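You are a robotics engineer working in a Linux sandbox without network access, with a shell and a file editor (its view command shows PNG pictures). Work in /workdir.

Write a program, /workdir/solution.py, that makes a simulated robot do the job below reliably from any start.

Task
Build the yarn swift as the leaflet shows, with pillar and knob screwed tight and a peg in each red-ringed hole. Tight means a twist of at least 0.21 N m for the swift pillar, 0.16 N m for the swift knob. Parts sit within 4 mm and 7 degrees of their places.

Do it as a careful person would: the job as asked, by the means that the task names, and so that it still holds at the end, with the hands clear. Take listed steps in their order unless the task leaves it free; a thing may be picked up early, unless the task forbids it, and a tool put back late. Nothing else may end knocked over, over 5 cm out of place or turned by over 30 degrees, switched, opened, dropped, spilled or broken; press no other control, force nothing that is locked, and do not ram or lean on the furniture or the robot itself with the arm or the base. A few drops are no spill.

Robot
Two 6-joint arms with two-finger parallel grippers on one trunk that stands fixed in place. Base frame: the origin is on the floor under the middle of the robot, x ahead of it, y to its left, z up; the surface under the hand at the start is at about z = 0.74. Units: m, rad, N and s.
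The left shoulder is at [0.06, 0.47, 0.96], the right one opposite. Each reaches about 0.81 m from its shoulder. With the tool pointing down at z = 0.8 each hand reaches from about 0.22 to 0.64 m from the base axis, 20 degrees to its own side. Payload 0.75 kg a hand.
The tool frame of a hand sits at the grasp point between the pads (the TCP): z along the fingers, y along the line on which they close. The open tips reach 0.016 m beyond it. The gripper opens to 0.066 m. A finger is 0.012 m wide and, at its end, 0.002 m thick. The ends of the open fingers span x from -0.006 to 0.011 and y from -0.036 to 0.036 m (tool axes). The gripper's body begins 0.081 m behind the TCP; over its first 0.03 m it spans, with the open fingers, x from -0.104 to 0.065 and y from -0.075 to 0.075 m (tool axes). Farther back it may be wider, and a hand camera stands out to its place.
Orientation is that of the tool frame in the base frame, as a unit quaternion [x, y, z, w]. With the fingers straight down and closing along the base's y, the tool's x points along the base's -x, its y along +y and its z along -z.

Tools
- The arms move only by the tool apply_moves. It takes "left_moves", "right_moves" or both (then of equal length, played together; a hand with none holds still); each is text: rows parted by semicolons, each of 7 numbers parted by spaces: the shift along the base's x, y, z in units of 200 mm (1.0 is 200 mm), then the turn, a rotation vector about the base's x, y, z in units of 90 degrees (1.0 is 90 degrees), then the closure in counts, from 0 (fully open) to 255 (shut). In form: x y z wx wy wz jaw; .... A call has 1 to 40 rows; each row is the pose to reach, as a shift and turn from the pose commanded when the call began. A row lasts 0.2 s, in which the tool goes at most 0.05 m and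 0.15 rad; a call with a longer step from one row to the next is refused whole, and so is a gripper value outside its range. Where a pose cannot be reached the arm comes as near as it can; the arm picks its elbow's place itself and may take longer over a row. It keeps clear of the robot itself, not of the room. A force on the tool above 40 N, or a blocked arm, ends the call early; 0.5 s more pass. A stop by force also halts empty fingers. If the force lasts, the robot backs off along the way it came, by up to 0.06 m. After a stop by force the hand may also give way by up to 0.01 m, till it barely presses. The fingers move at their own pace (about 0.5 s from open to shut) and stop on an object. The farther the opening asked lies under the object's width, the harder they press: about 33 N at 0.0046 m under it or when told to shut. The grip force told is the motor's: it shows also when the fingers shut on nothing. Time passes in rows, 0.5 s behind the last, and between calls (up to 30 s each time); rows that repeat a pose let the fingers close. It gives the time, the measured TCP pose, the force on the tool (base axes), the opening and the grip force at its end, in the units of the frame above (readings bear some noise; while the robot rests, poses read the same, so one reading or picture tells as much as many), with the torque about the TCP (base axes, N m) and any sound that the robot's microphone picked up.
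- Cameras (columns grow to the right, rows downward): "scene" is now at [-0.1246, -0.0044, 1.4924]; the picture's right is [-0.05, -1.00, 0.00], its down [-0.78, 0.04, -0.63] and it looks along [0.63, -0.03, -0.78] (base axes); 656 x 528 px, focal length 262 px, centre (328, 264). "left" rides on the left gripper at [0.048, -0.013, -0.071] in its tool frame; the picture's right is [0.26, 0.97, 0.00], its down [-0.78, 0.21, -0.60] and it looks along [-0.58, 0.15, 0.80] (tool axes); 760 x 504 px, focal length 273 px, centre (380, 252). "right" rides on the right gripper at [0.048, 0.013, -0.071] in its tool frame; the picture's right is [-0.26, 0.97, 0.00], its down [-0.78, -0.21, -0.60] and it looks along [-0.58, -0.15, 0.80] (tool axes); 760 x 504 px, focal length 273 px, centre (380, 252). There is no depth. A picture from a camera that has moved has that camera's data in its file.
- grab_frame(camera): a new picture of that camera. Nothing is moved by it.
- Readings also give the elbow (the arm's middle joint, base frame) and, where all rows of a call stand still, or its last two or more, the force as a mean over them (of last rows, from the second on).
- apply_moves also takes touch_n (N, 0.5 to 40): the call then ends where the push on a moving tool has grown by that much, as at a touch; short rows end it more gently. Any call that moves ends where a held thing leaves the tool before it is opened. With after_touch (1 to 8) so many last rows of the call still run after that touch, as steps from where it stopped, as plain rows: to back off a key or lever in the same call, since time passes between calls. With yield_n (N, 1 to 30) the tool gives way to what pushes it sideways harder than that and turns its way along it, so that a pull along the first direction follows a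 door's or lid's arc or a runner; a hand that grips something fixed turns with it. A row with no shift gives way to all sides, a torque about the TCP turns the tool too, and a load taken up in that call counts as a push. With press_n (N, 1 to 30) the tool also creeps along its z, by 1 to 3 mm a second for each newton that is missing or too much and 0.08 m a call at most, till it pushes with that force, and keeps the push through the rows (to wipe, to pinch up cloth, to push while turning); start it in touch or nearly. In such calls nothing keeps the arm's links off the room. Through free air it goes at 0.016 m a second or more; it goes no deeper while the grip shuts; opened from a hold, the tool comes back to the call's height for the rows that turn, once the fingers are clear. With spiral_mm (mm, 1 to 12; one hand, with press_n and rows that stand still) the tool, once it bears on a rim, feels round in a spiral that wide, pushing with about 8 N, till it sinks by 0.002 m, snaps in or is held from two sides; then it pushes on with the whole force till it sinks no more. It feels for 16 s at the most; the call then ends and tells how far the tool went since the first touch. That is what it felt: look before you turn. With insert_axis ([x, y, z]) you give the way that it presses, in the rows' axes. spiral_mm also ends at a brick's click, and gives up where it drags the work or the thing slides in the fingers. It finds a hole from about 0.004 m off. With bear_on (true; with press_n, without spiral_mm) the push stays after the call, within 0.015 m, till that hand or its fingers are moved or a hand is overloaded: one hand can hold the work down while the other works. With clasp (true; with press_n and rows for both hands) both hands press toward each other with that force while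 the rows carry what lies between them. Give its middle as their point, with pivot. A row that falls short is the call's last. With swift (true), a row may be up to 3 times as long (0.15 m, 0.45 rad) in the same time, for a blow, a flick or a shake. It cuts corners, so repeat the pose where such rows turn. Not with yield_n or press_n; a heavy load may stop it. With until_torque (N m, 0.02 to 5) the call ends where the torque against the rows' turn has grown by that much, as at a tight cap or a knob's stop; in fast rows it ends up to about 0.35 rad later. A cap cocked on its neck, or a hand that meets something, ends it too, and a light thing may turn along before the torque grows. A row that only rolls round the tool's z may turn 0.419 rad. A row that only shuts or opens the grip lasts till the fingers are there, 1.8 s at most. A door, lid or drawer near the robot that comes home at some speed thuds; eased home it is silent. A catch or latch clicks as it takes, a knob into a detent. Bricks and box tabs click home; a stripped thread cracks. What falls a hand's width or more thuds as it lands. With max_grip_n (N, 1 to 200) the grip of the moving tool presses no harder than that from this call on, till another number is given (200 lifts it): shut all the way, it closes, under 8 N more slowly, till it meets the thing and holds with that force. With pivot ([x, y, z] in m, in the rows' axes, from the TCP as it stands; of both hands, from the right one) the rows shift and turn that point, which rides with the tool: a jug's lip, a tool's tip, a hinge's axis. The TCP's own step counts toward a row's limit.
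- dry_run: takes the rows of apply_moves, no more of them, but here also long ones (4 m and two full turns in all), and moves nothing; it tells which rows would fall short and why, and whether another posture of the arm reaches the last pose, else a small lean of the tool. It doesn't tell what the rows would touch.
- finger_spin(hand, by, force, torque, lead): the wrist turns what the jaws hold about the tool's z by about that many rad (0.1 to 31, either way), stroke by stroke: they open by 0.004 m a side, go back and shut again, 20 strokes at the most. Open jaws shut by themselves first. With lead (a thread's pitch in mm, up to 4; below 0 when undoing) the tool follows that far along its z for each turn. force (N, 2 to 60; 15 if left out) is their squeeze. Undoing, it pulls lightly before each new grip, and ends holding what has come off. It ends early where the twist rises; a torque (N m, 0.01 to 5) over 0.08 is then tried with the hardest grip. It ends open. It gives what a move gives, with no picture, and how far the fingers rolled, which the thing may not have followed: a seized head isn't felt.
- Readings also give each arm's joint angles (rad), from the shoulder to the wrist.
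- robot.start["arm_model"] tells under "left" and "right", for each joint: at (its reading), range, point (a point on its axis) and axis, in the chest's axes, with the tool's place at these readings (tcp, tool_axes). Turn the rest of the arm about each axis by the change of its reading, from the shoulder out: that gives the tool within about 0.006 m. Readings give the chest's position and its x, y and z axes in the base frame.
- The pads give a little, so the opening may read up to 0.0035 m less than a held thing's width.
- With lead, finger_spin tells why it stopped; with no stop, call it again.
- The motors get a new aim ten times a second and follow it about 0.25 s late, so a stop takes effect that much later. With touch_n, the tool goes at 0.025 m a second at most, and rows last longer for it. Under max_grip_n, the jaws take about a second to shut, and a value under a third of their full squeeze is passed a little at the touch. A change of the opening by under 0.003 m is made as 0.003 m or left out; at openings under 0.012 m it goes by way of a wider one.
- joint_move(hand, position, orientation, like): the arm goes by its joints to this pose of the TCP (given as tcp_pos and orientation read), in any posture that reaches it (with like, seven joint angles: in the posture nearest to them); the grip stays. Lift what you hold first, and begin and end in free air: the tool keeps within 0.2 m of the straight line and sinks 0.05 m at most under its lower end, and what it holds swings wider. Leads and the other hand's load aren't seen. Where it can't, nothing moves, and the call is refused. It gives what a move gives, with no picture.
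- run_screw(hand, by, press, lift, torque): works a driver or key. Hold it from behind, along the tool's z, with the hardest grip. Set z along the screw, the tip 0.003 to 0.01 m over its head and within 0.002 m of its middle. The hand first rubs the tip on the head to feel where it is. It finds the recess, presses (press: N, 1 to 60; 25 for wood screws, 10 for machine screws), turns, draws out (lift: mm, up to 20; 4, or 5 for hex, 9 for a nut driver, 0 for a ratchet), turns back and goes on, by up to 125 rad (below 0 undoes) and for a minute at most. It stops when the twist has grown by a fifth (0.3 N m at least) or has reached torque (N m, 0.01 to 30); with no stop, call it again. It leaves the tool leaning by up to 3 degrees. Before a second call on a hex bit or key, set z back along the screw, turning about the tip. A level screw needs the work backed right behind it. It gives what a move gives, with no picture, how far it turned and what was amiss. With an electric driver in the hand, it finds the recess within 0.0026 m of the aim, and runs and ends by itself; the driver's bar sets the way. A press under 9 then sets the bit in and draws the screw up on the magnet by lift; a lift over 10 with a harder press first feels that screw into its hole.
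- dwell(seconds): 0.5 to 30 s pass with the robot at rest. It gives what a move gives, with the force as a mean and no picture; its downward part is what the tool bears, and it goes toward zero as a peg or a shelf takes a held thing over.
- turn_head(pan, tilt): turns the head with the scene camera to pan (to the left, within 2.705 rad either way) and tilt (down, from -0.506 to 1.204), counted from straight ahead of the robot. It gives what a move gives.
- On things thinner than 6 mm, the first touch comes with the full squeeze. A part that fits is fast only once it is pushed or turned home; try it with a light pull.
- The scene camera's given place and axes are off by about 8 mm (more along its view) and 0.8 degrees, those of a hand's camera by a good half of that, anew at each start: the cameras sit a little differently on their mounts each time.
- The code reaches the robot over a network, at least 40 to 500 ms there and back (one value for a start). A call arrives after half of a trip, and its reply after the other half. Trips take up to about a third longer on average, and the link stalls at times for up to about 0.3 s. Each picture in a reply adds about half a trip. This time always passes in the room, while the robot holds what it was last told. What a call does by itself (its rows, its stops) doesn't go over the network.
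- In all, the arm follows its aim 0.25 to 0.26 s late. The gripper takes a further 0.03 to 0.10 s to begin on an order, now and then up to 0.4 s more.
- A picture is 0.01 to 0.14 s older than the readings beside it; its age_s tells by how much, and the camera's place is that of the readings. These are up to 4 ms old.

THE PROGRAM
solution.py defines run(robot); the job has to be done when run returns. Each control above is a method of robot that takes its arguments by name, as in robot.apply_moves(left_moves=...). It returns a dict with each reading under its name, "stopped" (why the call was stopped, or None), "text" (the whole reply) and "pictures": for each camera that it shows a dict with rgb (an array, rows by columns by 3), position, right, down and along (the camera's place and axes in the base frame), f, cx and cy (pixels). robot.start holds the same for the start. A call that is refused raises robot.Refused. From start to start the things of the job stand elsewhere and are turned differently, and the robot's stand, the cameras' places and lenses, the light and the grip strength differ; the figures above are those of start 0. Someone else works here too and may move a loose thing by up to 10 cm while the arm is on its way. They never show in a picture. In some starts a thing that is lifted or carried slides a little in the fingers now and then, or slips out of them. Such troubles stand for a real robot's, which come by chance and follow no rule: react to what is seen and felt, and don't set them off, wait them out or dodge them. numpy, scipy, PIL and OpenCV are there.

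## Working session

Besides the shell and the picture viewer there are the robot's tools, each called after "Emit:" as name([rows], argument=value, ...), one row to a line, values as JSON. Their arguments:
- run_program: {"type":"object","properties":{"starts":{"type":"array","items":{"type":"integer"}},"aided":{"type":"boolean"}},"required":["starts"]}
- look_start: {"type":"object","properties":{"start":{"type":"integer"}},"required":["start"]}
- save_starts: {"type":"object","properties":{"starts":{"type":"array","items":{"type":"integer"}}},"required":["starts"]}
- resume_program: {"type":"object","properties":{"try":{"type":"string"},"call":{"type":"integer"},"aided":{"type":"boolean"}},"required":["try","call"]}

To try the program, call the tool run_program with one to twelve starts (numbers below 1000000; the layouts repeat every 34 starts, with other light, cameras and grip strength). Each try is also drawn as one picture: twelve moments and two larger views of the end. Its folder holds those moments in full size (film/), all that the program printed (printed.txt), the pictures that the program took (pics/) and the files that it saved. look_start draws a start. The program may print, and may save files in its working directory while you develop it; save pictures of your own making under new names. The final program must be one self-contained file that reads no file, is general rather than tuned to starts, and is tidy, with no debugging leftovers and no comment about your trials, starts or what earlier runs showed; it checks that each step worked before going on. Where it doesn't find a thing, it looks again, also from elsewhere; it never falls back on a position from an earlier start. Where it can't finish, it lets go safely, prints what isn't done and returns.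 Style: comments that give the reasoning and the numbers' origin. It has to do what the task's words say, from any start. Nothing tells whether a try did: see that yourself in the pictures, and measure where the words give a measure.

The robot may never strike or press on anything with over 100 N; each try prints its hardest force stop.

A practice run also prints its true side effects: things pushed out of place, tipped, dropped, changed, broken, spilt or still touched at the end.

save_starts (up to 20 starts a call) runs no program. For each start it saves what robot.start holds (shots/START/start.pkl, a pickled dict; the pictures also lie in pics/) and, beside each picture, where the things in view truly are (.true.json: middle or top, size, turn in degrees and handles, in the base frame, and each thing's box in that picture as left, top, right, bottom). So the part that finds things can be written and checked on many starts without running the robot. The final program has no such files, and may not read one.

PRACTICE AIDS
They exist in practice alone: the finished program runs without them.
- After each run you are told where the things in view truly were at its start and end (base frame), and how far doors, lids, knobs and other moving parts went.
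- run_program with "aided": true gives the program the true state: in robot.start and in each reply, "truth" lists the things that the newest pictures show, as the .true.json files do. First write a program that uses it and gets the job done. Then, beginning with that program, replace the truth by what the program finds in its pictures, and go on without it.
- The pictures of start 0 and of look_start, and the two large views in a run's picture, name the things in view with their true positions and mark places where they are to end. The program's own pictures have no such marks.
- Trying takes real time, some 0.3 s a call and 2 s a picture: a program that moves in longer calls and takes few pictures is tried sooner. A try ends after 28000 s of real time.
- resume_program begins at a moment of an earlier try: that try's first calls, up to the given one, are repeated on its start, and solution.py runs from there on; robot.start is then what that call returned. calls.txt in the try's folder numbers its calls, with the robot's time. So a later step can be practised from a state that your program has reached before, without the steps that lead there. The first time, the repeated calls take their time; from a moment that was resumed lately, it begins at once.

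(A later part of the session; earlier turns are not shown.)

```bash
cd /workdir; cat src/10_geometry.py src/20_shapes.py
```

```text
import functools
import itertools
from dataclasses import dataclass

import cv2
import numpy as np
from scipy.signal import detrend
from scipy.spatial import ConvexHull
from scipy.spatial.transform import Rotation

MM, DEG = 1e-3, np.pi / 180
X, Y, Z = np.eye(3)
TABLE = 0.74  # height of the table top, from the task
inv, norm = np.linalg.inv, np.linalg.norm


class Trouble(Exception):
    """A step did not come off; the text says what was seen."""


# ---------------------------------------------------------------- poses
# A pose is a 4 x 4 matrix; a twist is a small shift followed by a rotation vector.

def pose(place=(0, 0, 0), turn=(0, 0, 0)):
    T = np.eye(4)
    T[:3, :3] = cv2.Rodrigues(np.array(turn, float))[0]
    T[:3, 3] = place
    return T


def turned(axis, angle):
    return pose(turn=axis * angle)


def raised(T, height):
    return pose(Z * height) @ T


def nudge(twist):
    return pose(twist[:3], twist[3:])


def twist_of(T):
    return np.r_[T[:3, 3], Rotation.from_matrix(T[:3, :3]).as_rotvec()]


def step_between(A, B):
    """Shift and turn from A to B along the base's axes, as apply_moves counts them."""
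    return np.r_[B[:3, 3] - A[:3, 3], twist_of(B @ inv(A))[3:]]


def moved(T, points):
    return points @ np.swapaxes(T[..., :3, :3], -1, -2) + (T[:3, 3] if T.ndim == 2 else T[:, None, :3, 3])


def adjoint(T):
    """Takes a twist in T's own axes to one about the origin of the axes that T is given in."""
    A = np.zeros((6, 6))
    A[:3, :3] = A[3:, 3:] = T[:3, :3]
    A[:3, 3:] = np.cross(T[:3, 3], T[:3, :3].T).T
    return A


def unit(v):
    return v / (norm(v, axis=-1, keepdims=True) + 1e-12)


def ramp(value, zero, one):
    return np.clip((value - zero) / (one - zero), 0, 1)


def spread(shift, turn):
    """Six standard deviations from millimetres and degrees, one for all axes or one for each."""
    return np.r_[np.ones(3) * shift * MM, np.ones(3) * turn * DEG]


def heading(direction):
    return np.arctan2(direction[1], direction[0])


def wrapped(angle, period=2 * np.pi):
    return (angle + period / 2) % period - period / 2


# ---------------------------------------------------------------- the arms' geometry
# Lengths and ranges are those of robot.start["arm_model"]. Six of the seven listed joints move:
# base, shoulder, elbow, forearm roll, wrist pitch and tool roll. The right arm's side is +1.

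UPPER_ARM, FOREARM, HAND_LENGTH, CRANK = 0.3058, 0.300, 0.200, 0.1965


def shoulder(side):
    return np.array([0.06, -0.47 * side, 0.96])


def forward(side, q):
    """The tool's pose at the joint angles q, and each joint's twist about the base's origin."""
    T, twists = pose(shoulder(side)), []
    for axis, angle, length in ((side * Z, q[0], 0), (Y, q[1] + CRANK, UPPER_ARM), (Y, q[2] - CRANK, FOREARM),
                                (side * Z, q[3], 0), (Y, q[4], HAND_LENGTH), (side * Z, q[5], 0)):
        twists.append(np.r_[T[:3, 3], T[:3, :3] @ axis])
        T = T @ turned(axis, angle) @ pose(Z * length)
    points, axes = np.split(np.array(twists), 2, axis=1)
    return T, np.c_[np.cross(points, axes), axes].T


def linkage(side, q):
    """The tool's poses and the elbow's places for a stack of joint angles."""
    upper, fore = (Rotation.from_euler("ZY", np.c_[side * q[:, 0], pitch]) for pitch in (q[:, 1] + CRANK, q[:, 1] + q[:, 2]))
    hand = fore * Rotation.from_euler("ZYZ", q[:, 3:] * [side, 1, side])
    elbow = shoulder(side) + upper.apply(UPPER_ARM * Z)
    T = np.tile(np.eye(4), (len(q), 1, 1))
    T[:, :3, :3], T[:, :3, 3] = hand.as_matrix(), elbow + fore.apply(FOREARM * Z) + hand.apply(HAND_LENGTH * Z)
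    return T, elbow


def backward(side, T):
    """Both sets of joint angles, wrist up and wrist down, for a stack of tool poses.

    Out of reach, the elbow comes out straight."""
    wrist = T[:, :3, 3] - HAND_LENGTH * T[:, :3, 2] - shoulder(side)
    span = norm(wrist, axis=1)
    bend = np.arccos(np.clip((span ** 2 - UPPER_ARM ** 2 - FOREARM ** 2) / (2 * UPPER_ARM * FOREARM), -1, 1))
    lean = np.arccos(wrist[:, 2] / span) - np.arctan2(FOREARM * np.sin(bend), UPPER_ARM + FOREARM * np.cos(bend))
    yaw = np.arctan2(wrist[:, 1], wrist[:, 0])
    R = np.swapaxes(Rotation.from_euler("ZY", np.c_[yaw, lean + bend]).as_matrix(), 1, 2) @ T[:, :3, :3]
    return np.array([np.c_[side * yaw, lean - CRANK, bend + CRANK, side * np.arctan2(flip * R[:, 1, 2], flip * R[:, 0, 2]),
                           flip * np.arccos(np.clip(R[:, 2, 2], -1, 1)),
                           side * np.arctan2(flip * R[:, 2, 1], -flip * R[:, 2, 0])] for flip in (1, -1)])


def near_angles(side, T, like):
    """The joint angles for each of the poses that are nearest to `like`, without a turn of the roll joints."""
    apart = wrapped(backward(side, T) - like)
    return like + apart[abs(apart).sum(2).argmin(0), np.arange(len(T))]


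def tool_pose(place, yaw=0.0, lean=0.0):
    """Fingers down, leaning toward `yaw` by `lean`; the hand's camera is on the side away from `yaw`."""
    return pose(place, Z * yaw) @ turned(Y, np.pi - lean)


# ---------------------------------------------------------------- shapes
# Sizes are in millimetres, measured in close pictures of the parts and of the fingers.

GREEN, PALE, BROWN, BRASS, WHITE, ORANGE, BLACK = range(7)
SMOOTH, CREASE, MARK = range(3)


def circle(radius, centre, count=32):
    angles = np.arange(count) * 2 * np.pi / count
    radius *= 1 + (np.pi / count) ** 2 / 3  # so that the polygon's mean radius is the one asked for
    return np.c_[radius * np.cos(angles), radius * np.sin(angles), 0 * angles] + centre


def rectangle(x0, x1, y0, y1, z):
    return np.array([(x0, y0, z), (x1, y0, z), (x1, y1, z), (x0, y1, z)], float)


class Shape:
    """Edges to be matched with pictures, and convex solids that hide things and may be bumped into."""

    def __init__(self, paint, margin=0.0):
        self.paint, self.margin = paint, margin
        self.edges = np.zeros((0, 14))  # both ends, both faces' normals, kind, paint
        self.corners, self.planes, self.paints = [], [], []

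    def add_edges(self, a, b, left, right, kind=None, paint=None):
        a, b, left, right = (v.reshape(-1, 3) for v in np.broadcast_arrays(a, b, left, right))
        kinds = np.where(np.sum(left * right, 1) < 0.5, CREASE, SMOOTH) if kind is None else np.full(len(a), kind)
        rows = np.c_[a * MM, b * MM, left, right, kinds, np.full(len(a), self.paint if paint is None else paint)]
        convex = np.sum(np.cross(left, right) * (b - a), 1) > 1e-9
        self.edges = np.vstack([self.edges, rows[convex | (kinds == MARK)]])
        return self

    def loft(self, rings, paint=None):
        """A closed surface through rings of points, each counter-clockwise about the way to the next."""
        rings = np.array(rings, float)
        ahead = np.roll(rings, -1, 1)
        sides = unit(np.cross(ahead[1:] - rings[:-1], rings[1:] - ahead[:-1]))
        cap = np.broadcast_to(unit(np.cross(rings[0], ahead[0]).sum(0)), sides[:1].shape)
        faces = np.concatenate([-cap, sides, cap])
        self.add_edges(rings[:-1], rings[1:], np.roll(sides, 1, 1), sides, paint=paint)
        return self.add_edges(rings, ahead, faces[1:], faces[:-1], paint=paint)

    def solid(self, *rings, paint=None):
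        self.paints.append(self.paint if paint is None else paint)
        self.corners.append(np.vstack(rings) * MM)
        self.planes.append(np.unique(ConvexHull(self.corners[-1]).equations.round(7), axis=0))
        points = np.vstack(self.corners)
        self.centre = (points.min(0) + points.max(0)) / 2
        self.radius = norm(points - self.centre, axis=1).max()
        return self

    def box(self, x0, x1, y0, y1, z0, z1):
        return self.solid(rectangle(x0, x1, y0, y1, z0), rectangle(x0, x1, y0, y1, z1))

    def lathe(self, profile, paint=None):
        """A turned part from its (radius, height) outline."""
        for piece in zip(profile, profile[1:]):
            if piece[1][1] > piece[0][1]:
                self.solid(*(circle(r * 0.985, Z * z, 12) for r, z in piece), paint=paint)
        return self.loft([circle(r, Z * z) for r, z in profile], paint)

    def joined(self, other, T):
        """A new shape of this one and the other, which has the pose T in its axes."""
        both = Shape(self.paint)
        placed = np.c_[moved(T, other.edges[:, :3]), moved(T, other.edges[:, 3:6]), other.edges[:, 6:9] @ T[:3, :3].T,
                       other.edges[:, 9:12] @ T[:3, :3].T, other.edges[:, 12:]]
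        both.edges = np.vstack([self.edges, placed])
        both.planes = self.planes + [planes @ inv(T) for planes in other.planes]
        return both

    def mark(self, radius, centre, normal=Z):
        ring = circle(radius, centre, 20)[::int(normal[2])]
        return self.add_edges(ring, np.roll(ring, -1, 0), normal, normal, MARK)

    def hides(self, points, eye, margin):
        """Which points the solids, grown by the margin, hide from the eye; all in the shape's own axes."""
        hidden = np.zeros(len(points), bool)
        for planes in self.planes:
            height = points @ planes[:, :3].T + planes[:, 3] - margin
            rate = (eye - points) @ planes[:, :3].T + 1e-15
            crossing = -height / rate
            hidden |= np.where(rate > 0, crossing, 1).min(1) > np.where(rate < 0, crossing, 0).max(1)
        return hidden

    def balls(self):
        """Points over the surface, a centimetre or so apart, as balls of no radius."""
        points = np.vstack([np.linspace(edge[:3], edge[3:6], 2 + int(norm(edge[3:6] - edge[:3]) / 0.012))
                            for edge in self.edges[self.edges[:, 12] != MARK]])
        points = points[np.unique(np.round(points / 0.009), axis=0, return_index=True)[1]]
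        return np.c_[points, np.zeros(len(points))]

    def samples(self, random, count=150):
        """Points spread through the solids, and the paint of each."""
        sizes = np.array([norm(np.ptp(corners, axis=0)) for corners in self.corners])
        chosen = np.searchsorted(np.cumsum(sizes), (np.arange(count) + 0.5) / count * sizes.sum())
        points = [random.dirichlet(np.full(len(self.corners[k]), 2 / len(self.corners[k]))) @ self.corners[k] for k in chosen]
        return np.array(points), np.array(self.paints)[chosen]

    def distance(self, points):
        """A lower bound of each point's distance from the shape, negative inside."""
        return np.min([(points @ planes[:, :3].T + planes[:, 3]).max(-1) for planes in self.planes], 0) - self.margin


def notched_bar(paint, length, width, height, notch_up, play, chamfer):
    end, wall = length / 2, width / 2 + play
    half = [(end, 0), (end, height), (wall + chamfer, height), (wall, height - chamfer), (wall, height / 2)]
    outline = half + [(-x, z) for x, z in half[::-1]]
    if not notch_up:
        outline = [(x, height - z) for x, z in outline[::-1]]
    bar = Shape(paint).loft([[(x, y, z) for x, z in outline] for y in (width / 2, -width / 2)])
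    floor = 0 if notch_up else height / 2
    bar.box(-end, end, -width / 2, width / 2, floor, floor + height / 2)
    for x0, x1 in ((-end, -wall - chamfer / 2), (wall + chamfer / 2, end)):
        bar.box(x0, x1, -width / 2, width / 2, 0, height)
    return bar


def swift_arm(notch_up):
    arm = notched_bar(PALE, 320, 30, 18, notch_up, 0.4, 1.5).mark(4.4, (0, 0, 9 if notch_up else 18))
    for sign in (-1, 1):
        for radius, x in ((5.1, 85), (5.1, 114), (5.1, 143), (11.3, 114)):
            arm.mark(radius, (sign * x, 0, 18))
    return arm


# A finger's sections (x from, x to, inner y, outer y, z) in the tool's axes, with y counted from its pad.
FINGER = np.array([(-1.6, 8.4, 0, 1.55, 14.7), (-12, 14.5, 2.8, 14.7, -15.3), (-20.7, 19.6, 5.2, 25.6, -40.3),
                   (-28, 32, 4, 26, -53), (-28, 32, 4, 26, -62), (-22, 29, 4, 26, -78)])


def finger_rings(sections, sign, width):
    return [rectangle(x0, x1, *sorted(sign * (y + width / MM / 2) for y in (y0, y1)), z) for x0, x1, y0, y1, z in sections]


def fingers_shape(width):
    """Both fingers at this opening. Only the straight edges of the tips are matched with pictures."""
    fingers = Shape(BLACK)
    for sign in (-1, 1):
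        rings = finger_rings(FINGER, sign, width)
        fingers.loft(rings[1::-1]).solid(*rings[:3]).solid(*rings[2:])
    fingers.edges = fingers.edges[fingers.edges[:, 5] > 0]
    fingers.edges[:, 12] = SMOOTH
    return fingers


@functools.lru_cache(maxsize=200)
def hand_balls(side, width):
    """Balls (x, y, z, radius) that cover the hand: fingers, rail, camera, the block opposite it, motor and wrist."""
    heights = (14.7, 7, -2, -12, -22, -32, -43, -55, -67)
    sections = np.array([np.interp(-np.array(heights), -FINGER[:, 4], column) for column in FINGER.T]).T
    rings = np.array([finger_rings(sections, sign, width) for sign in (-1, 1)])
    points = np.concatenate([rings, (rings + np.roll(rings, 1, 2))[:, :, 1::2] / 2], 2).reshape(-1, 3)
    body = ([(x, y, -88, 14) for x in (-10, 10) for y in range(-64, 65, 16)]
            + [(54, 13 * side, -83, 15), (35, 10 * side, -87, 8), (-55, 0, -122, 22), (-8, 0, -115, 38)]
            + [(x, y, -118, 24) for x in (-98, -78) for y in (-10, 10)] + [(0, 0, z, 45) for z in (-160, -200)])
    return np.vstack([np.c_[points, 0 * points[:, 0]], body]) * MM


STUDDED_FOOT = notched_bar(GREEN, 240, 36, 22, True, 0.5, 2).lathe([(3, 11), (3, 33), (2, 34)], BRASS)
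CROSS_FOOT = notched_bar(GREEN, 240, 36, 22, False, 0.5, 2).mark(3.8, (0, 0, 22))
LOWER_BAR, UPPER_BAR = swift_arm(True), swift_arm(False)
PILLAR = (Shape(BROWN).lathe([(15, 0), (15, 34), (11, 40), (16, 45.8), (16, 50)])
          .lathe([(4, 50), (4, 77.4), (2.9, 78.4), (2.9, 87.5), (2, 89.3)], BRASS))
RING = Shape(WHITE).lathe([(17, 0), (17, 9)]).mark(4.3, (0, 0, 9))
KNOB = Shape(BROWN).lathe([(8.5, 0), (8.5, 4)], BRASS).lathe([(14, 4), (14, 18.6), (7.4, 24)])
PEG = Shape(BROWN).lathe([(3.8, 0), (4.8, 1.2), (4.8, 15.8), (8, 15.8), (8, 61), (6.4, 76.5), (9, 89.6), (9, 94.8), (4.2, 99)])
BLOCK = Shape(ORANGE).loft([rectangle(-100, 100, -30, 30, z) for z in (0, 20)]).box(-100, 100, -30, 30, 0, 20)
# The leaflet is an A3 card that leans back. Only the head keeps track of it, so the hands stay a little farther off.
CARD = np.array([[(x, 0, 0), (x, 1, 0), (x, 147, 265), (x, 146, 265)] for x in (-210, 210)])
LEAFLET = Shape(WHITE, margin=0.01).loft(CARD).solid(*CARD)
```

```bash
cd /workdir; cat src/30_vision.py
```

```text
# ---------------------------------------------------------------- pictures

def camera_pose(picture):
    T = pose(picture["position"])
    T[:3, :3] = Rotation.from_matrix(np.c_[picture["right"], picture["down"], picture["along"]]).as_matrix()
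    return T


def read(image, pixels):
    pixels = pixels.astype(np.float32)
    return cv2.remap(image, pixels[..., 0], pixels[..., 1], cv2.INTER_LINEAR, borderMode=cv2.BORDER_REPLICATE)


class View:
    """A picture, and for each paint a map of how well each pixel's colour agrees with it."""

    def __init__(self, picture):
        self.focal, self.middle = picture["f"], np.array([picture["cx"], picture["cy"]]) - 0.5
        self.size = np.array(picture["rgb"].shape[1::-1])
        image = cv2.GaussianBlur(picture["rgb"].astype(np.float32), (0, 0), 0.6) + 4
        # The grey table sets the white balance and the exposure; its middle is taken if enough of that is in view.
        some = image[::4, ::4].reshape(-1, 3)
        usable = (some.mean(1) > 45) & (some.max(1) < 250)
        ground = self.ground(camera_pose(picture), np.mgrid[:self.size[0]:4, :self.size[1]:4].T.reshape(-1, 2), TABLE)
        middle = usable & (abs(ground[:, :2] - (0.55, 0)) < (0.3, 0.6)).all(1)
        some = some[middle if middle.sum() > 1000 else usable]
        tints, tint = np.log(some[:, ::2] / some[:, 1:2]), np.zeros(2)
        for width in (0.3, 0.2, 0.1, 0.06):
            grey = np.argsort(norm(tints - tint, axis=1))[:max(200, np.sum(norm(tints - tint, axis=1) < width))]
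            tint = np.median(tints[grey], 0)
        self.image = image / (np.exp([tint[0], 0, tint[1]]) * np.median(some[grey, 1])).astype(np.float32)
        red, blue = (np.log(self.image[..., k] / self.image[..., 1]) for k in (0, 2))
        light = self.image.mean(2)
        self.grey = (np.hypot(red, blue) < 0.13) & (light > 0.6)
        around = cv2.resize(np.where(self.grey, light, 1).clip(0, 2.5) * 100, None, fx=0.125, fy=0.125).astype(np.uint8)
        around = cv2.resize(cv2.medianBlur(around, 25), tuple(self.size.tolist())) / np.float32(100)
        self.paints = [ramp(red, -0.05, -0.2),
                       ramp(blue, -0.12, -0.25) * ramp(red, 0.35, 0.25) * ramp(red + blue, -0.42, -0.3) * ramp(light, 0.3, 0.45),
                       ramp(red, 0.13, 0.28) * ramp(red + blue, -0.17, 0.0) * ramp(light, 0.95, 0.65),
                       ramp(red + blue, -0.15, -0.35),
                       ramp(np.hypot(red, blue), 0.2, 0.1) * ramp(light / around, 1.05, 1.25),
                       ramp(red, 0.1, 0.2) * ramp(blue, -0.15, -0.28) * ramp(light, 0.15, 0.3),
                       ramp(light, 0.45, 0.3) * ramp(np.hypot(red, blue), 0.35, 0.2)]

    def project(self, points):
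        return points[..., :2] / np.maximum(points[..., 2:], MM) * self.focal + self.middle

    def ground(self, camera, pixels, height):
        """Where the pixels' rays come down to this height; far away for those that do not."""
        rays = np.c_[(pixels - self.middle) / self.focal, np.ones(len(pixels))] @ camera[:3, :3].T
        return camera[:3, 3] + rays * (height - camera[2, 3]) / np.minimum(rays[:, 2:], -1e-3)

    def shows(self, points, border=4):
        pixels = self.project(points)
        return (points[..., 2] > 0.02) & ((pixels > border) & (pixels < self.size - 1 - border)).all(-1)

    def paint(self, paints, pixels, maps=None):
        """Row by row, the agreement of the pixels with that row's paint."""
        values = np.zeros(pixels.shape[:2], np.float32)
        for paint in np.unique(paints):
            values[paints == paint] = read((maps or self.paints)[paint], pixels[paints == paint])
        return values


class Outline:
    """Points along those edges of a shape that the camera sees, with T the shape's pose in the camera's axes."""

    def __init__(self, view, shape, T, others, most=260):
        eye = inv(T)[:3, 3]
        sight = eye - shape.edges[:, :3]
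        left, right = (np.sum(shape.edges[:, k:k + 3] * sight, 1) > 0 for k in (6, 9))
        seen = (left != right) | left & (shape.edges[:, 12] != SMOOTH)
        edges = shape.edges[seen]
        along = edges[:, 3:6] - edges[:, :3]
        pixels = norm(along, axis=1) * view.focal / norm(sight[seen] - along / 2, axis=1)
        ends = np.cumsum(pixels * np.where(edges[:, 12] == MARK, 1.5, 1))
        gap = max(min(2, ends[-1] / 40), ends[-1] / 3 / most)
        spots = np.arange(gap / 2, ends[-1], gap)
        index = np.searchsorted(ends, spots)
        edges, along = edges[index], along[index]
        points = edges[:, 3:6] - along * ((ends[index] - spots) / np.diff(ends, prepend=0)[index])[:, None]
        facing = np.einsum("nkj,nj->nk", edges[:, 6:12].reshape(-1, 2, 3), unit(eye - points))
        # The green paint is glossy. A side seen at under 13 degrees mirrors the table, so its upper edge is the rim.
        faces = np.sum(facing > 0.22 * (edges[:, 13:] == GREEN), 1)
        # A crease too near the rim would be drawn onto the rim's edge, so 15 mm of either face have to span 4 pixels.
        wide = facing.min(1) * 0.015 * view.focal / norm(eye - points, axis=1) > 4 * (edges[:, 12] == CREASE)
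        rim = faces == 1
        keep = np.flatnonzero((rim | (faces == 2) & wide) & view.shows(moved(T, points)))
        keep = unhidden = keep[~shape.hides(points[keep], eye, -0.25 * MM)]
        for other, place, margin in others:
            here = moved(T, points[keep])
            near = norm(np.cross(unit(here), moved(place, other.centre)), axis=1) < other.radius + margin
            if near.any():
                back = inv(place)
                keep = np.delete(keep, np.flatnonzero(near)[other.hides(moved(back, here[near]), back[:3, 3], margin)])
        self.exposed = len(keep) / (len(unhidden) + 1)
        keep = keep[::1 + len(keep) // (2 * most)]
        self.points, self.rim, self.paints = points[keep], rim[keep], edges[keep, 13].astype(int)
        self.plain = np.where(self.rim | (edges[keep, 12] == MARK), 1, 0.2)  # creases are often too faint to see
        here = moved(T, self.points)
        self.pixels = view.project(here)
        # How each pixel moves with a twist of the shape.
        slope = (np.eye(3)[:2] - here[:, :2, None] / here[:, 2, None, None] * Z) * view.focal / here[:, 2, None, None]
        slope = slope @ T[:3, :3]
        self.flow = np.concatenate([slope, np.cross(self.points[:, None], slope)], 2)
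        self.normals = unit(np.einsum("nij,nj->ni", slope, along[keep])[:, ::-1] * [1, -1])
        outward = np.einsum("nij,nj,ni->n", slope, edges[keep, 6:9] + edges[keep, 9:12], self.normals)
        self.normals *= np.where(self.rim & (outward < 0), -1, 1)[:, None]
        self.across = np.einsum("ni,nij->nj", self.normals, self.flow)

    def doubt(self, covariance):
        """How far, in pixels, the outline may lie from where it is drawn (one standard deviation)."""
        return np.sqrt(np.percentile(np.sum(self.across @ covariance * self.across, 1), 90))

    def importance(self, covariance):
        """A weight for each point: a bar's short end tells what its long sides cannot."""
        rows = self.across * np.sqrt(self.plain)[:, None]
        leverage = np.sum(rows @ inv(rows.T @ rows + 10 * inv(covariance)) * rows, 1)
        return np.clip(leverage / leverage.mean(), 0, 6) + 0.4 * self.rim


def rough_match(view, outline, covariance, seed):
    """The likely twist that has the shape's paint inside its rim and not outside, by narrowing random trials."""
    shares = np.cumsum(outline.importance(covariance) * outline.rim)
    rim = np.searchsorted(shares, (np.arange(80) + 0.5) / 80 * shares[-1])
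    random, root = np.random.default_rng(seed), np.linalg.cholesky(covariance)
    trials = random.normal(size=(1500, 6)) * 1.3
    for width in np.geomspace(np.clip(outline.doubt(covariance) / 4, 1.5, 5), 1.5, 4):
        maps = {paint: cv2.GaussianBlur(view.paints[paint], (0, 0), width * 0.7) for paint in set(outline.paints)}
        pixels = outline.pixels[rim, None] + np.einsum("nij,kj->nki", outline.flow[rim], trials @ root.T, optimize=True)
        inner, outer = (view.paint(outline.paints[rim], pixels + side * width * outline.normals[rim, None], maps)
                        for side in (-1, 1))
        best = trials[np.argsort(0.004 * np.sum(trials ** 2, 1) - (inner - 0.8 * outer).mean(0))[:12]]
        trials = np.repeat(best, 60, 0) + random.normal(size=(720, 6)) * min(0.5, width / outline.doubt(covariance))
        trials[::60] = best
    return root @ best[0]


def find_edges(view, outline, reach):
    """For each point of the outline: how far along its normal the picture's edge lies, and how surely."""
    steps = np.arange(-reach - 2.5, reach + 2.6, 0.5)
    pixels = outline.pixels[:, None] + steps[:, None] * outline.normals[:, None]
    colours, paint = read(view.image, pixels), view.paint(outline.paints, pixels)
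    steps, inner, outer = steps[5:-5], paint[:, :-10], paint[:, 10:]
    contrast = norm(colours[:, 6:-4] - colours[:, 4:-6], axis=2)
    peak = np.zeros(contrast.shape, bool)
    peak[:, 1:-1] = (contrast[:, 1:-1] >= contrast[:, :-2]) & (contrast[:, 1:-1] > contrast[:, 2:])
    doubt = 0.1 if reach > 4 else 0.5  # close by, the edge's place counts for more than its colours
    fitting = np.where(outline.rim[:, None], (doubt + inner) * (1 + doubt - outer) / (1 + doubt) ** 2,
                       (doubt + np.maximum(inner, outer)) / (1 + doubt))
    strength = contrast ** 2 / (contrast ** 2 + 0.06 ** 2)  # the table's mottle stays under 0.03
    score = peak * (contrast > 0.035) * strength * fitting * np.exp(-0.5 * (steps / reach) ** 2)
    rows, best = np.arange(len(score)), np.clip(score.argmax(1), 1, len(steps) - 2)
    before, top, after = (contrast[rows, best + k] for k in (-1, 0, 1))
    offset = steps[best] + np.clip(0.25 * (before - after) / np.minimum(before - 2 * top + after, -1e-9), -0.5, 0.5)
    weight = strength[rows, best] * np.sqrt(fitting[rows, best]) * (score[rows, best] > 0.03)
    return offset, weight, np.where(outline.rim, inner[rows, best], np.maximum(inner, outer)[rows, best])


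@dataclass
class Match:
    T: np.ndarray  # the shape's pose in the camera's axes
    information: np.ndarray  # what the picture tells about a twist of it
    support: float  # share of the outline that lies on an edge of the picture
    fixed: np.ndarray  # the same among those edges that fix the shape along its x, and along its y
    colour: float  # share that has the right paint beside it
    surprise: float  # distance from the expected pose, in standard deviations
    exposed: float  # share that nothing else hides

    def convincing(self):
        """True matches have about 0.75 to 1 for support, false ones under 0.55."""
        return self.support > 0.62 and self.fixed.min() > 0.5 and self.surprise < 5

    def discount(self, expected, covariance, share, doubts):
        """Weighs the picture by a share only, and allows that it is off by each of the twists in doubts."""
        stiffness, drift = inv(covariance), twist_of(inv(expected) @ self.T)
        pull, self.information = share * (stiffness + self.information) @ drift, share * self.information
        for twist in doubts:
            kept = np.eye(6) - np.outer(self.information @ twist, twist) / (twist @ self.information @ twist + 1)
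            pull, self.information = kept @ pull, kept @ self.information
        self.T = self.T @ nudge(np.linalg.solve(stiffness + self.information, pull) - drift)

    def merit(self):
        return 0.7 * self.support + 0.3 * self.fixed.min() + 0.2 * (self.colour - 0.8) - 0.004 * self.surprise ** 2


def fit_edges(view, shape, T, reaches, expected, covariance, others):
    """Draws the shape from the pose T onto the picture's edges, seeking them ever less far away."""
    stiffness = inv(covariance)
    for reach in reaches:
        outline = Outline(view, shape, T, others)
        if outline.rim.sum() < 12:
            return None
        offset, weight, colour = find_edges(view, outline, reach)
        weight = weight * (outline.rim | (reach < 5))
        drift, twist = twist_of(inv(expected) @ T), np.zeros(6)
        for scale in np.geomspace(reach / 2, max(0.4, reach / 6), 5):
            # Neighbouring points err alike, so each counts as if good to a pixel only.
            trust = weight / (1 + ((offset - outline.across @ twist) / scale) ** 2) / np.clip(scale, 1, 2) ** 2
            information = outline.across.T @ (outline.across * trust[:, None])
            twist = np.linalg.solve(information + stiffness, outline.across.T @ (trust * offset) - stiffness @ drift)
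        T = T @ nudge(twist)
    near = max(0.9, 0.3 * MM * view.focal / norm(moved(T, outline.points.mean(0))))
    on_edge = (weight > 0) & (abs(offset - outline.across @ twist) < near)
    share, drift = outline.importance(covariance), twist_of(inv(expected) @ T)
    fixing = unit(outline.across[:, :3])[:, :2] ** 2 * outline.plain[:, None]
    return Match(T, information, np.average(on_edge, weights=share), on_edge @ fixing / (fixing.sum(0) + 0.5),
                 np.average(colour, weights=share), np.sqrt(drift @ stiffness @ drift), outline.exposed)


def match_shape(view, shape, expected, covariance, others):
    """The best of a few fits of the shape to the picture. None if too little of it is in view."""
    outline = Outline(view, shape, expected, others)
    if outline.rim.sum() < 12:
        return None
    doubt, matches = outline.doubt(covariance), []
    for attempt in range(4 if doubt > 2.5 else 2):
        reach = np.clip(doubt * (1, 3)[attempt % 2] + 2, 3, (6, 20)[attempt % 2])
        reaches = np.r_[np.geomspace(reach, 2, 2 + int(2 * np.log(reach / 2))), 2]
        start = expected @ nudge(rough_match(view, outline, covariance, attempt)) if doubt > 2.5 else expected
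        matches += filter(None, [fit_edges(view, shape, start, reaches, expected, covariance, others)])
        if matches and matches[-1].merit() > 0.88:
            break
    return max(matches, key=Match.merit, default=None)


def find_table(view, camera):
    """The table's near, right and left edge, from the largest grey patch at its height and the 15 mm rim around that."""
    grid = np.mgrid[0.15:0.95:0.005, -0.9:0.9:0.005, TABLE:TABLE + 1][..., 0].transpose(1, 2, 0)
    points = moved(inv(camera), grid)
    grey = read(view.grey.astype(np.uint8), view.project(points)) * view.shows(points)
    labels = cv2.connectedComponents(cv2.morphologyEx(grey, cv2.MORPH_OPEN, np.ones((3, 3))))[1]
    near = np.argmax(np.sum(labels == 1 + np.bincount(labels.ravel())[1:].argmax(), 1) > 20)
    across = grid[0, grey[near:near + 30].mean(0) > 0.5, 1]
    return grid[near, 0, 0] - 0.015, across.min() - 0.015, across.max() + 0.015


def inside(table, points):
    """How far within the table's edges each point is."""
    return np.min([points[..., 0] - table[0], points[..., 1] - table[1], table[2] - points[..., 1]], 0)


def accounted_for(view, camera, others, table, border):
    """The pixels that show one of the other shapes, a border of the table and the floor around it, or the picture's edge."""
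    ground = view.ground(camera, np.mgrid[:view.size[0]:2, :view.size[1]:2].T.reshape(-1, 2), TABLE)
    floor = ((inside(table, ground) < border) & (ground[:, 0] < 0.9)).reshape((view.size[::-1] + 1) // 2)
    taken = cv2.resize(floor.astype(np.uint8), tuple(view.size.tolist()))
    taken[[0, -1]] = taken[:, [0, -1]] = 1
    for other, place, _ in others:
        for corners in (moved(place, corners) for corners in other.corners):
            if corners[:, 2].min() > 0.01:
                cv2.fillConvexPoly(taken, cv2.convexHull(view.project(corners).round().astype(np.int32)), 1)
    return cv2.dilate(taken, np.ones((3, 3))) > 0


def seek(view, camera, shape, rests, others, table):
    """Poses on the table in which the shape covers most paint of its colour that is not yet accounted for.

    Gives the best for each way of resting and each quarter turn, if more than half of it agrees."""
    random = np.random.default_rng(0)
    points, paints = shape.samples(random)
    # What may be hidden counts a little against a pose, bare table fully. So do the table's wooden rim and
    # the yellow tape measure along it, which together are 5 cm wide, where they have the colour that is sought.
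    maps = {paint: np.where(accounted_for(view, camera, others, table, 0.055 * (paint in (PALE, BRASS, ORANGE))),
                            np.float32(0.3), view.paints[paint]) for paint in set(paints)}
    back, cell, guesses = inv(camera), 0.005 + shape.radius / 25, []

    def gain(around, trials):
        flat = (around[:, None, 0] + 1j * around[:, None, 1]) * np.exp(1j * trials[:, 2]) + trials[:, 0] + 1j * trials[:, 1]
        pixels = view.project(moved(back, np.stack(np.broadcast_arrays(flat.real, flat.imag, TABLE + around[:, None, 2]), -1)))
        u, v = (pixels - pixels.mean(0)).T
        area = np.sqrt(abs(u.var(1) * v.var(1) - (u * v).mean(1) ** 2))
        return (view.paint(paints, pixels, maps).mean(0) - 0.45) * area * (inside(table, trials) > 0)

    for rest in rests:
        centre = moved(rest, shape.centre)
        around = moved(rest, points) - centre * [1, 1, 0]
        seeds = view.ground(camera, np.argwhere(maps[shape.paint] > 0.5)[:, ::-1], TABLE + centre[2])
        seeds = np.unique((seeds[inside(table, seeds) > 0, :2] / cell).round(), axis=0) * cell
        for quarter in np.arange(4 if len(seeds) else 0) * np.pi / 2:
            trials = np.vstack([np.c_[seeds, np.full(len(seeds), quarter + yaw)] for yaw in np.arange(0, 90, 9) * DEG])
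            trials = random.permutation(trials)[:6000]
            for width in (1, 0.6, 0.35, 0.2):
                best = trials[np.argsort(-gain(around, trials))[:10]]
                trials = np.vstack([best, np.repeat(best, 40, 0) + random.normal(size=(400, 3)) * width * [cell, cell, 0.1]])
            x, y, yaw = best[0]
            guesses.append((gain(around, best[:1])[0], pose((x, y, TABLE), Z * yaw) @ pose(-centre * [1, 1, 0]) @ rest))
    most = max([0] + [value for value, _ in guesses])
    return [T for value, T in guesses if value > 0.4 * most > 0]


def best_cover(view, camera, parts, pivot, reach):
    """The shift along the table, and turn about a point, after which the parts (shapes, poses) cover most of their paints.

    A cross looks the same after a quarter turn, so the turn is kept within 45 degrees."""
    random = np.random.default_rng(0)
    samples = [(moved(T, points), paints) for shape, T in parts for points, paints in [shape.samples(random, int(900 * shape.radius))]]
    points, paints = (np.concatenate(column) for column in zip(*samples))
    trials, scale = np.zeros((1, 3)), np.array([reach, reach, 0.6])
    for width in (1, 0.4, 0.2, 0.1, 0.05, 0.02):
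        trials = np.vstack([trials, random.choice(trials, 3000) + random.normal(size=(3000, 3)) * width * scale])
        trials[:, 2] = wrapped(trials[:, 2], np.pi / 2)
        moves = np.array([pose(pivot + (x, y, 0), Z * yaw) @ pose(-pivot) for x, y, yaw in trials])
        cover = view.paint(paints, view.project(moved(inv(camera) @ moves, points)).swapaxes(0, 1)).mean(0)
        best = np.argsort(-cover)[:30]
        trials = trials[best]
    return moves[best[0]]


def shows_notch(view, shape, T, others):
    """Whether a bar lies notch up; None if its middle is hidden.

    Apart from the even fading of its gloss, the brightness along its top then varies by 9 % or more, else by under 4 %."""
    top = shape.corners[1][:, 2].max()
    points = moved(T, np.array([[(x, y, top) for x in np.arange(-30, 31) * MM] for y in (-0.009, 0.009)]))
    if not view.shows(points).all() or any(other.hides(moved(inv(place), points.reshape(-1, 3)), inv(place)[:3, 3], 2 * MM).any()
                                           for other, place, _ in others):
        return None
    return detrend(np.log(read(view.image, view.project(points)).sum(2))).std(1).mean() > 0.06


# ---------------------------------------------------------------- what is believed to be where

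class Belief:
    """One Kalman filter over the errors of the joints, of the cameras' mounts and of the things' poses."""

    def __init__(self, size=240):
        self.x, self.P, self.used = np.zeros(size), np.zeros((size, size)), 0

    def reserve(self, sigma):
        index = slice(self.used, self.used + len(sigma))
        self.used += len(sigma)
        self.restart(index, np.diag(np.square(sigma)))
        return index

    def restart(self, index, covariance):
        self.x[index] = self.P[index] = self.P[:, index] = 0
        self.P[index, index] = covariance

    def measure(self, rows, misses, sigma):
        gain = self.P @ rows.T @ inv(rows @ self.P @ rows.T + np.diag(np.square(sigma)))
        self.x += gain @ misses
        self.shrink(gain @ rows @ self.P)

    def shrink(self, amount):
        self.P -= (amount + amount.T) / 2

    def relative(self, frame, base):
        """The frame's pose in the base's axes, and the twist of it that each error causes."""
        T = frame.pose()
        return inv(base.pose()) @ T, adjoint(inv(T)) @ (frame.twists() - base.twists())

    def expect(self, frame, camera):
        """Where the camera should see the frame; one picture is trusted to 0.15 mm and 0.1 degrees at best."""
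        T, rows = self.relative(frame, camera)
        floor = spread(0.1 + 0.6 * norm(T[:3, 3]), 0.1) ** 2
        return T, rows, rows @ self.P @ rows.T + np.diag(floor)

    def absorb(self, frame, camera, match):
        before = self.x.copy()
        for _ in range(3):
            T, rows, covariance = self.expect(frame, camera)
            miss = twist_of(inv(T) @ match.T) + rows @ (self.x - before)
            self.x = before + self.P @ rows.T @ np.linalg.solve(covariance, miss)
        joint = match.information @ inv(np.eye(6) + covariance @ match.information)
        self.shrink(self.P @ rows.T @ joint @ rows @ self.P)


class Room:
    """The base frame, on which every chain of frames ends."""

    def __init__(self, belief):
        self.belief = belief

    def pose(self):
        return np.eye(4)

    def twists(self):
        return np.zeros((6, len(self.belief.x)))


class Frame:
    """A pose that is known only so well and rides on a parent: the room, a hand or another frame."""

    def __init__(self, parent, local, sigma):
        self.belief, self.parent, self.rest = parent.belief, parent, local
        self.index = self.belief.reserve(sigma)

    def local(self):
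        return self.rest @ nudge(self.belief.x[self.index])

    def pose(self):
        return self.parent.pose() @ self.local()

    def twists(self):
        twists = self.parent.twists()
        twists[:, self.index] += adjoint(self.pose())
        return twists

    def covariance(self, sigma, axes):
        back = np.kron(np.eye(2), self.pose()[:3, :3].T @ axes.pose()[:3, :3])
        return back @ np.diag(np.square(sigma)) @ back.T

    def put(self, parent, local, sigma):
        """Forgets what was known. The new doubt is given along the parent's axes."""
        self.parent, self.rest = parent, local
        self.belief.x[self.index] = 0
        self.belief.restart(self.index, self.covariance(sigma, parent))

    def loosen(self, sigma, axes=None):
        self.belief.P[self.index, self.index] += self.covariance(sigma, axes or self.parent)

    def hand_over(self, parent):
        """Lets the frame ride on another parent from where it is now."""
        self.rest, rows = self.belief.relative(self, parent)
        self.parent = parent
        self.belief.x[self.index] = 0
        self.belief.P[self.index] = rows @ self.belief.P
        self.belief.P[:, self.index] = self.belief.P @ rows.T

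    def pin(self, point, direction, value, sigma):
        """Tells the filter how far along one of the parent's directions a point of the frame lies."""
        T, rows = self.belief.relative(self, self.parent)
        own = direction @ T[:3, :3]
        self.belief.measure(np.r_[own, np.cross(point, own)][None] @ rows, [value - direction @ moved(T, point)], [sigma])
```

```bash
cd /workdir; cat src/40_arm.py src/45_parts.py
```

```text
# ---------------------------------------------------------------- one arm

FULL_OPENING = 0.066
# The joints are springs (N m per rad) with dry friction, so a joint comes to rest short of its command.
# These figures were read off the force and angle readings; the arm refines the last two as it moves.
STIFFNESS = np.array([70, 185, 165, 43, 68, 7.0])
DEAD_BAND = np.array([5, 13, 7, 2, 3, 4]) * 1e-3
JITTER = np.array([1, 2.5, 3.5, 2, 3.5, 2]) * 1e-3  # stick and slip leave each joint this far off at random
DROOP = np.array([0, -3, -2.5, 0, 0, 0]) * 1e-3  # rad for each N m of the hand's weight
# The true angles differ from their readings by a constant, by some bending, and by a rest that wanders.
OFFSET_SIGMA = np.array([25, 25, 25, 40, 40, 40]) * 1e-3
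BENDING_SIGMA = np.array([1, 3, 4, 8, 8, 1]) * 1e-3
WANDER_SIGMA = np.array([1.5, 1.5, 2, 3, 3, 3]) * 1e-3
# The joints' ranges, cut where the arm would leave the table's room, stretch out straight or fold onto itself.
LOWEST = np.array([-0.9, -1.7, CRANK + 0.15, -3.03, -1.8, -3.03])
HIGHEST = np.array([1.9, 1.21, 2.8, 3.03, 2.17, 3.03])


def joint_torques(side, q, force, point=np.zeros(3)):
    """The torques that a force at a point of the tool puts on the joints."""
    T, twists = forward(side, q)
    return twists.T @ np.r_[force, np.cross(moved(T, point), force)]


class Arm:
    """Moves the true tool, which is neither where it is read to be nor where it is told to go."""

    def __init__(self, robot, belief, name):
        self.robot, self.belief, self.name, self.side = robot, belief, name, 1 if name == "right" else -1
        self.offset, self.bending, self.wander = map(belief.reserve, (OFFSET_SIGMA, BENDING_SIGMA, WANDER_SIGMA))
        self.reading = self.held = self.hold = None
        self.note(robot.start)
        self.command, self.closure, self.opening = self.reading, 0, FULL_OPENING
        mount = inv(forward(self.side, self.reading)[0]) @ camera_pose(robot.start["pictures"][name])
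        self.camera = Frame(self, mount, spread(4.5, 0.3))  # the task's figures for the mount
        # For each joint, its lead = bias + droop * weight + dead band * direction, as a small Kalman filter.
        self.leads = np.c_[np.zeros(6), DROOP, DEAD_BAND]
        self.lead_doubt = np.array([np.diag([0.005, 0.002, 0.4 * band]) ** 2 for band in DEAD_BAND])
        self.idle_twists = [0.06] * 3  # what the last joint reads (N m) when it turns an empty hand

    def note(self, reply):
        """Takes in new readings. The joints are read in steps of 1.5 mrad; the tool's place is finer."""
        self.reply = reply
        self.width, self.torque = reply[self.name + "_width"], np.array(reply[self.name + "_torque"])
        q = np.delete(reply[self.name + "_joint angles"], 2)
        T, twists = forward(self.side, q)
        told = pose(reply[self.name + "_tcp_pos"], Rotation.from_quat(reply[self.name + "_orientation"]).as_rotvec())
        sigma = spread(0.15, 0.07)
        rows = adjoint(pose(-T[:3, 3])) @ twists / sigma[:, None]
        q = q + np.linalg.solve(rows.T @ rows + np.eye(6) / 0.0007 ** 2, rows.T @ (step_between(T, told) / sigma))
        if self.reading is not None:
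            kept = np.exp(-norm(q - self.reading) / 1.5)
            self.belief.x[self.wander] *= kept
            self.belief.P[self.wander] *= kept
            self.belief.P[:, self.wander] *= kept
            self.belief.P[self.wander, self.wander] += np.diag(WANDER_SIGMA ** 2 * (1 - kept ** 2))
        self.reading, self.weight = q, self.weight_at(q)

    def load_at(self, q):
        if self.held is None:
            return np.zeros(6)
        return joint_torques(self.side, q, -self.held.weight * Z, moved(self.held.local(), self.held.shape.centre))

    def weight_at(self, q):
        return joint_torques(self.side, q, -11 * Z, -0.12 * Z) + self.load_at(q)

    def error(self, weight):
        x = self.belief.x
        return x[self.offset] + x[self.wander] + x[self.bending] * weight

    def angles(self):
        return self.reading + self.error(self.weight)

    def pose(self):
        return forward(self.side, self.angles())[0]

    def twists(self):
        joints, twists = forward(self.side, self.angles())[1], np.zeros((6, len(self.belief.x)))
        twists[:, self.offset] = twists[:, self.wander] = joints
        twists[:, self.bending] = joints * self.weight
        return twists

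    def strain(self, q):
        """A cost for each posture: it grows near a joint's end and near a straight wrist, and is infinite there."""
        told = q - self.error(self.weight)
        room = np.minimum(told - LOWEST, HIGHEST - told) / [0.1, 0.04, 0.1, 0.2, 0.08, 0.15]
        room = np.concatenate([room, abs(told[..., 4:5]) / 0.2], -1)
        return np.where(room.min(-1) > 1, np.sum(ramp(room, 3, 1) ** 2, -1), np.inf)

    def jump(self, q):
        """Goes by the joints through free air; unlike rows, this sets the command anew."""
        q = np.clip(q - self.error(self.weight_at(q)), LOWEST, HIGHEST)
        T = forward(self.side, q)[0]
        try:
            self.note(self.robot.joint_move(hand=self.name, position=T[:3, 3].tolist(), like=np.insert(q, 2, 0).tolist(),
                                            orientation=Rotation.from_matrix(T[:3, :3]).as_quat().tolist()))
        except self.robot.Refused:
            self.play([q] * 3)
        self.command = near_angles(self.side, T[None], self.reading)[0]
        self.check_arrival()
        if abs(self.command - q).max() > 1:
            raise Trouble(f"the {self.name} wrist ended up the other way round")

    def check_arrival(self):
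        if self.reply["stopped"] or "out of reach" in self.reply["text"]:
            # The motors then hold the arm where it is.
            self.command = self.reading + self.leads[:, 0] + self.leads[:, 1] * self.weight
            raise Trouble(f"the {self.name} arm did not get there: {self.reply['stopped'] or 'out of reach'}")

    def play(self, commands):
        """Sends the commands as rows, with more rows between those that lie too far apart."""
        rows, last = [], self.command
        for q in np.clip(commands, LOWEST, HIGHEST):
            step = step_between(forward(self.side, last)[0], forward(self.side, q)[0])
            turn = abs(q - last)[5] / 0.4 if abs(q - last)[:5].max() < 1e-9 else abs(q - last).sum() / 0.14
            rows += list(np.linspace(last, q, 2 + int(max(norm(step[:3]) / 0.046, turn)))[1:])
            last = q
        for first in range(0, len(rows), 40):
            start, part = forward(self.side, self.command)[0], rows[first:first + 40]
            steps = [step_between(start, forward(self.side, q)[0]) / np.repeat([0.2, np.pi / 2], 3) for q in part]
            text = "; ".join(" ".join(f"{value:.6f}" for value in step) + f" {self.closure}" for step in steps)
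            self.note(self.robot.apply_moves(**{self.name + "_moves": text}))
            self.command = part[-1]
            self.check_arrival()

    def follow(self, path, push=np.zeros(3), learn=True):
        """Goes through true joint angles, a row for each, with every joint told ahead by its lead.

        With a push (N), the joints are told further by what their springs need to exert it at the tool."""
        path = np.vstack([self.angles(), path])
        commands, directions = [], np.zeros(6)
        for k, q in enumerate(path[1:], 1):
            # A joint that has next to no way to go is told the middle of its dead band, and so stays put.
            way = path[min(k + 2, len(path) - 1)] - path[max(k - 3, 0)]
            directions = np.where(abs(way) > 0.0008, np.sign(way), directions)
            weight = self.weight_at(q)
            terms = np.c_[np.ones(6), weight, directions]
            sag = (joint_torques(self.side, q, push) - self.load_at(q)) / STIFFNESS
            commands.append(q - self.error(weight) + np.sum(self.leads * terms, 1) + sag)
        self.play(commands + commands[-1:] * 2)
        for joint in np.flatnonzero(directions * learn):
            doubt, row = self.lead_doubt[joint], terms[joint]
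            doubt[0, 0] += 0.001 ** 2 + 0.003 ** 2 * min(1, norm(path[-1] - path[0]))
            gain = doubt @ row / (row @ doubt @ row + JITTER[joint] ** 2)
            miss = self.command[joint] - self.reading[joint] - self.leads[joint] @ row - sag[joint]
            self.leads[joint] += gain * np.clip(miss, -0.02, 0.02)
            doubt -= np.outer(gain, row @ doubt)

    def cruise(self, q):
        """Goes along the straight line of joint angles. Short stages keep joint_move on it.

        A part that slips out at speed flies far, so a load is carried by rows, at about 0.1 m a second."""
        start, way = self.angles(), abs(q - self.angles())
        if self.held:
            return self.follow(np.linspace(start, q, 3 + int(max(norm(way[:3]) / 0.05, way.sum() / 0.13)))[1:])
        for stage in np.linspace(start, q, 2 + int(way[:5].max() / 1.2))[1:]:
            self.jump(stage)

    def angles_for(self, poses):
        return near_angles(self.side, np.reshape(poses, (-1, 4, 4)), self.angles())

    def slide(self, T, pace=0.012, **options):
        """Goes straight to a pose nearby, by so many metres a row at most, and slows down before it."""
        start = self.pose()
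        step = step_between(start, T)
        count = 1 + int(1.5 * max(norm(step[:3]), norm(step[3:]) / 10) / pace)
        shares = np.sin(np.linspace(0, np.pi / 2, count + 1)[1:])
        back = pose(-start[:3, 3]) @ start
        self.follow(self.angles_for([pose(start[:3, 3] + s * step[:3], s * step[3:]) @ back for s in shares]), **options)

    def miss(self, T, point=np.zeros(3)):
        """How far a point of the tool is from where the pose T would have it, and the turn that is lacking."""
        return step_between(self.pose() @ pose(point), T @ pose(point))

    def settle(self, T, point=np.zeros(3), within=0.4 * MM, tries=5):
        """Corrects until the point is sideways within the distance; height and lean matter less."""
        for _ in range(tries):
            miss = self.miss(T, point)
            if norm(miss[:2]) < within and abs(miss[2]) < 3 * within and norm(miss[3:]) < 30 * within:
                return
            self.slide(T)

    def press(self, force):
        self.follow([self.angles()], -force * Z, learn=False)

    def roll(self, angle):
        """Turns the last joint alone, clockwise as the hand sees it."""
        self.play([self.command + np.eye(6)[5] * self.side * angle] * 2)

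    def twist(self):
        """The clockwise torque on the last joint, its friction included."""
        return -self.torque @ forward(self.side, self.reading)[0][:3, 2]

    def give(self):
        """How far the tool has to be told past a touch for each newton that it is to press down."""
        return np.sum(joint_torques(self.side, self.reading, Z) ** 2 / STIFFNESS)

    def grip(self, width):
        self.opening = width or self.opening
        self.closure = int(np.clip(round(255 * (1 - width / FULL_OPENING)), 0, 255))
        self.play([self.command] * 3)


# ---------------------------------------------------------------- the parts and how they can be held

TIP = np.array([3.4, 0, 14.7])  # the middle of a finger's end, in the tool's axes (mm)


@dataclass(eq=False)
class Grip:
    tool: np.ndarray  # the tool's pose in the part's axes
    width: float
    cost: float


def grip(point, in_tool, lean, width, cost=0.0):
    """The grip that has a point of the part at a given place between the fingers (mm, degrees)."""
    return Grip(tool_pose(np.array(point) * MM, 0, lean * DEG) @ pose(-np.array(in_tool) * MM), width * MM, cost)


def bar_grips(width):
    """Beside the notch, so that the fingers clear the bar that crosses there. Leaning gives a longer reach."""
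    return [grip((along, 0, 7), TIP, lean, width, cost)
            for along, lean, cost in ((31, 0, 0), (-33, 0, 0.2), (31, -25, 0.5), (-33, 20, 0.4), (-33, 40, 0.8))]


def flat_grips(width, height, leans):
    """For a low round part, with the fingers' lower corners at the given height."""
    return [grip((0, 0, height + abs(5 * np.sin(lean * DEG))), TIP * [lean != 0, 1, 1], lean, width, abs(lean) / 50)
            for lean in leans]


def lying(height, tilt):
    return pose(Z * height * MM) @ turned(Y, tilt * DEG)


class Thing(Frame):
    """A part with its weight (N), its grips, the poses it can rest in, and the turns that leave it looking alike."""

    def __init__(self, room, name, shape, symmetry, weight=0.0, grips=(), rests=(np.eye(4),)):
        super().__init__(room, np.eye(4), np.ones(6))
        self.name, self.shape, self.balls, self.weight, self.grips = name, shape, shape.balls(), weight, grips
        self.rests, self.round = rests, symmetry > 2
        self.spins = self.approaches = np.array([turned(Z, k * 2 * np.pi / symmetry) for k in range(symmetry)])
        if symmetry == 2:
            # A bar that lies across the way, just out of reach, can be taken aslant. It rolls square as the fingers shut.
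            slants = [pose(Z * 9 * MM, X * angle * DEG) @ pose(-Z * 7 * MM) for angle in (-16, -9, 9, 16)]
            self.approaches = np.vstack([self.spins] + [slant @ self.spins for slant in slants])
        self.found = False  # it has been seen, and has not been missed since
        self.sure = False  # a hand's camera has seen it there, and nothing has spoken against that since

    def middle(self):
        return moved(self.pose(), self.shape.centre)

    def root(self):
        """The thing itself, or the one at the bottom of those that it is built onto."""
        return self.parent.root() if isinstance(self.parent, Thing) else self

    def carries(self, other):
        """Whether the other thing is this one or is built onto it."""
        return other is self or isinstance(other.parent, Thing) and self.carries(other.parent)

    def known(self):
        return self.root().found

    def lose(self, room):
        self.put(room, self.pose(), np.ones(6))
        self.found = self.sure = False


@dataclass(eq=False)
class Seat:
    """A part's pose in the axes of the base that takes it, and how far above that the two begin to engage."""

    base: object
    place: np.ndarray
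    entry: float = 0.0
    thread: float = 0.0  # a part that is screwed on rests this high till it is turned
    failures: int = 0

    def pose(self):
        return self.base.pose() @ self.place

    def height(self, thing):
        """How far above its place the thing sits; infinite if it is not on this seat at all."""
        apart = thing.local()[:3, 3] - self.place[:3, 3]
        return apart[2] if thing.parent is self.base and norm(apart[:2]) < 0.01 else np.inf


def seat(base, along, height, turn, entry, thread=0):
    return Seat(base, pose(np.array([along, 0, height]) * MM, Z * turn * DEG), entry * MM, thread * MM)


def make_things(room):
    # The pillar lies on its side. A grip at 45 degrees or so to its axis can hold it both lying and standing.
    pillar_grips = [grip((0, 0, 27), (0, 0, 9), 0, 30, 0.2)] + [
        grip((0, 0, 24), (3, 0, 8), lean, 30, cost)
        for lean, cost in ((25, 0.2), (42, 0.3), (55, 0.3), (-42, 0.5), (90, 0), (-90, 0), (-65, 0.3), (-115, 0.4), (-132, 0.7))]
    # Lying far away and across the way, it can only be taken by its two faces, beside the rod.
    pillar_grips += [Grip(pose(Z * 25 * MM, X * sign * np.pi / 2) @ pose(-(TIP + 6.5 * Z) * MM), 50 * MM, 1.5) for sign in (-1, 1)]
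    # The same goes for the studded foot, which can then be taken by its stud.
    stud_grips = [Grip(turned(Z, np.pi / 2) @ grip((0, 0, 22), TIP, lean, 6).tool, 6 * MM, 2) for lean in (25, 45)]
    peg_grips = [grip((0, 0, 48), (3, 0, depth), lean, 16, cost) for lean, depth, cost in
                 ((10, 8, 0.1), (25, 8, 0), (40, 8, 0), (55, 10, 0.2), (-40, 8, 0.3), (-55, 10, 0.4), (-90, 9, 0))]
    # Large things come first, so that they are accounted for when small ones of a like colour are sought.
    return [Thing(room, "leaflet", LEAFLET, 1),
            Thing(room, "studded foot", STUDDED_FOOT, 2, 1.1, bar_grips(36) + stud_grips),
            Thing(room, "cross foot", CROSS_FOOT, 2, 1.1, bar_grips(36)),
            Thing(room, "lower arm", LOWER_BAR, 2, 1.0, bar_grips(30)),
            Thing(room, "upper arm", UPPER_BAR, 2, 1.0, bar_grips(30)),
            Thing(room, "peg block", BLOCK, 2),
            Thing(room, "pillar", PILLAR, 24, 0.35, pillar_grips, [lying(15, 88.8), np.eye(4)]),
            Thing(room, "knob", KNOB, 24, 0.1, flat_grips(28, 5, (0, 20, 35, 50))),
            Thing(room, "bearing ring", RING, 24, 0.1, flat_grips(34, 2, (0, 20, 35, 50))),
            *(Thing(room, f"peg {number}", PEG, 24, 0.1, peg_grips, [lying(7.7, 89.2)]) for number in (1, 2, 3, 4))]
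```

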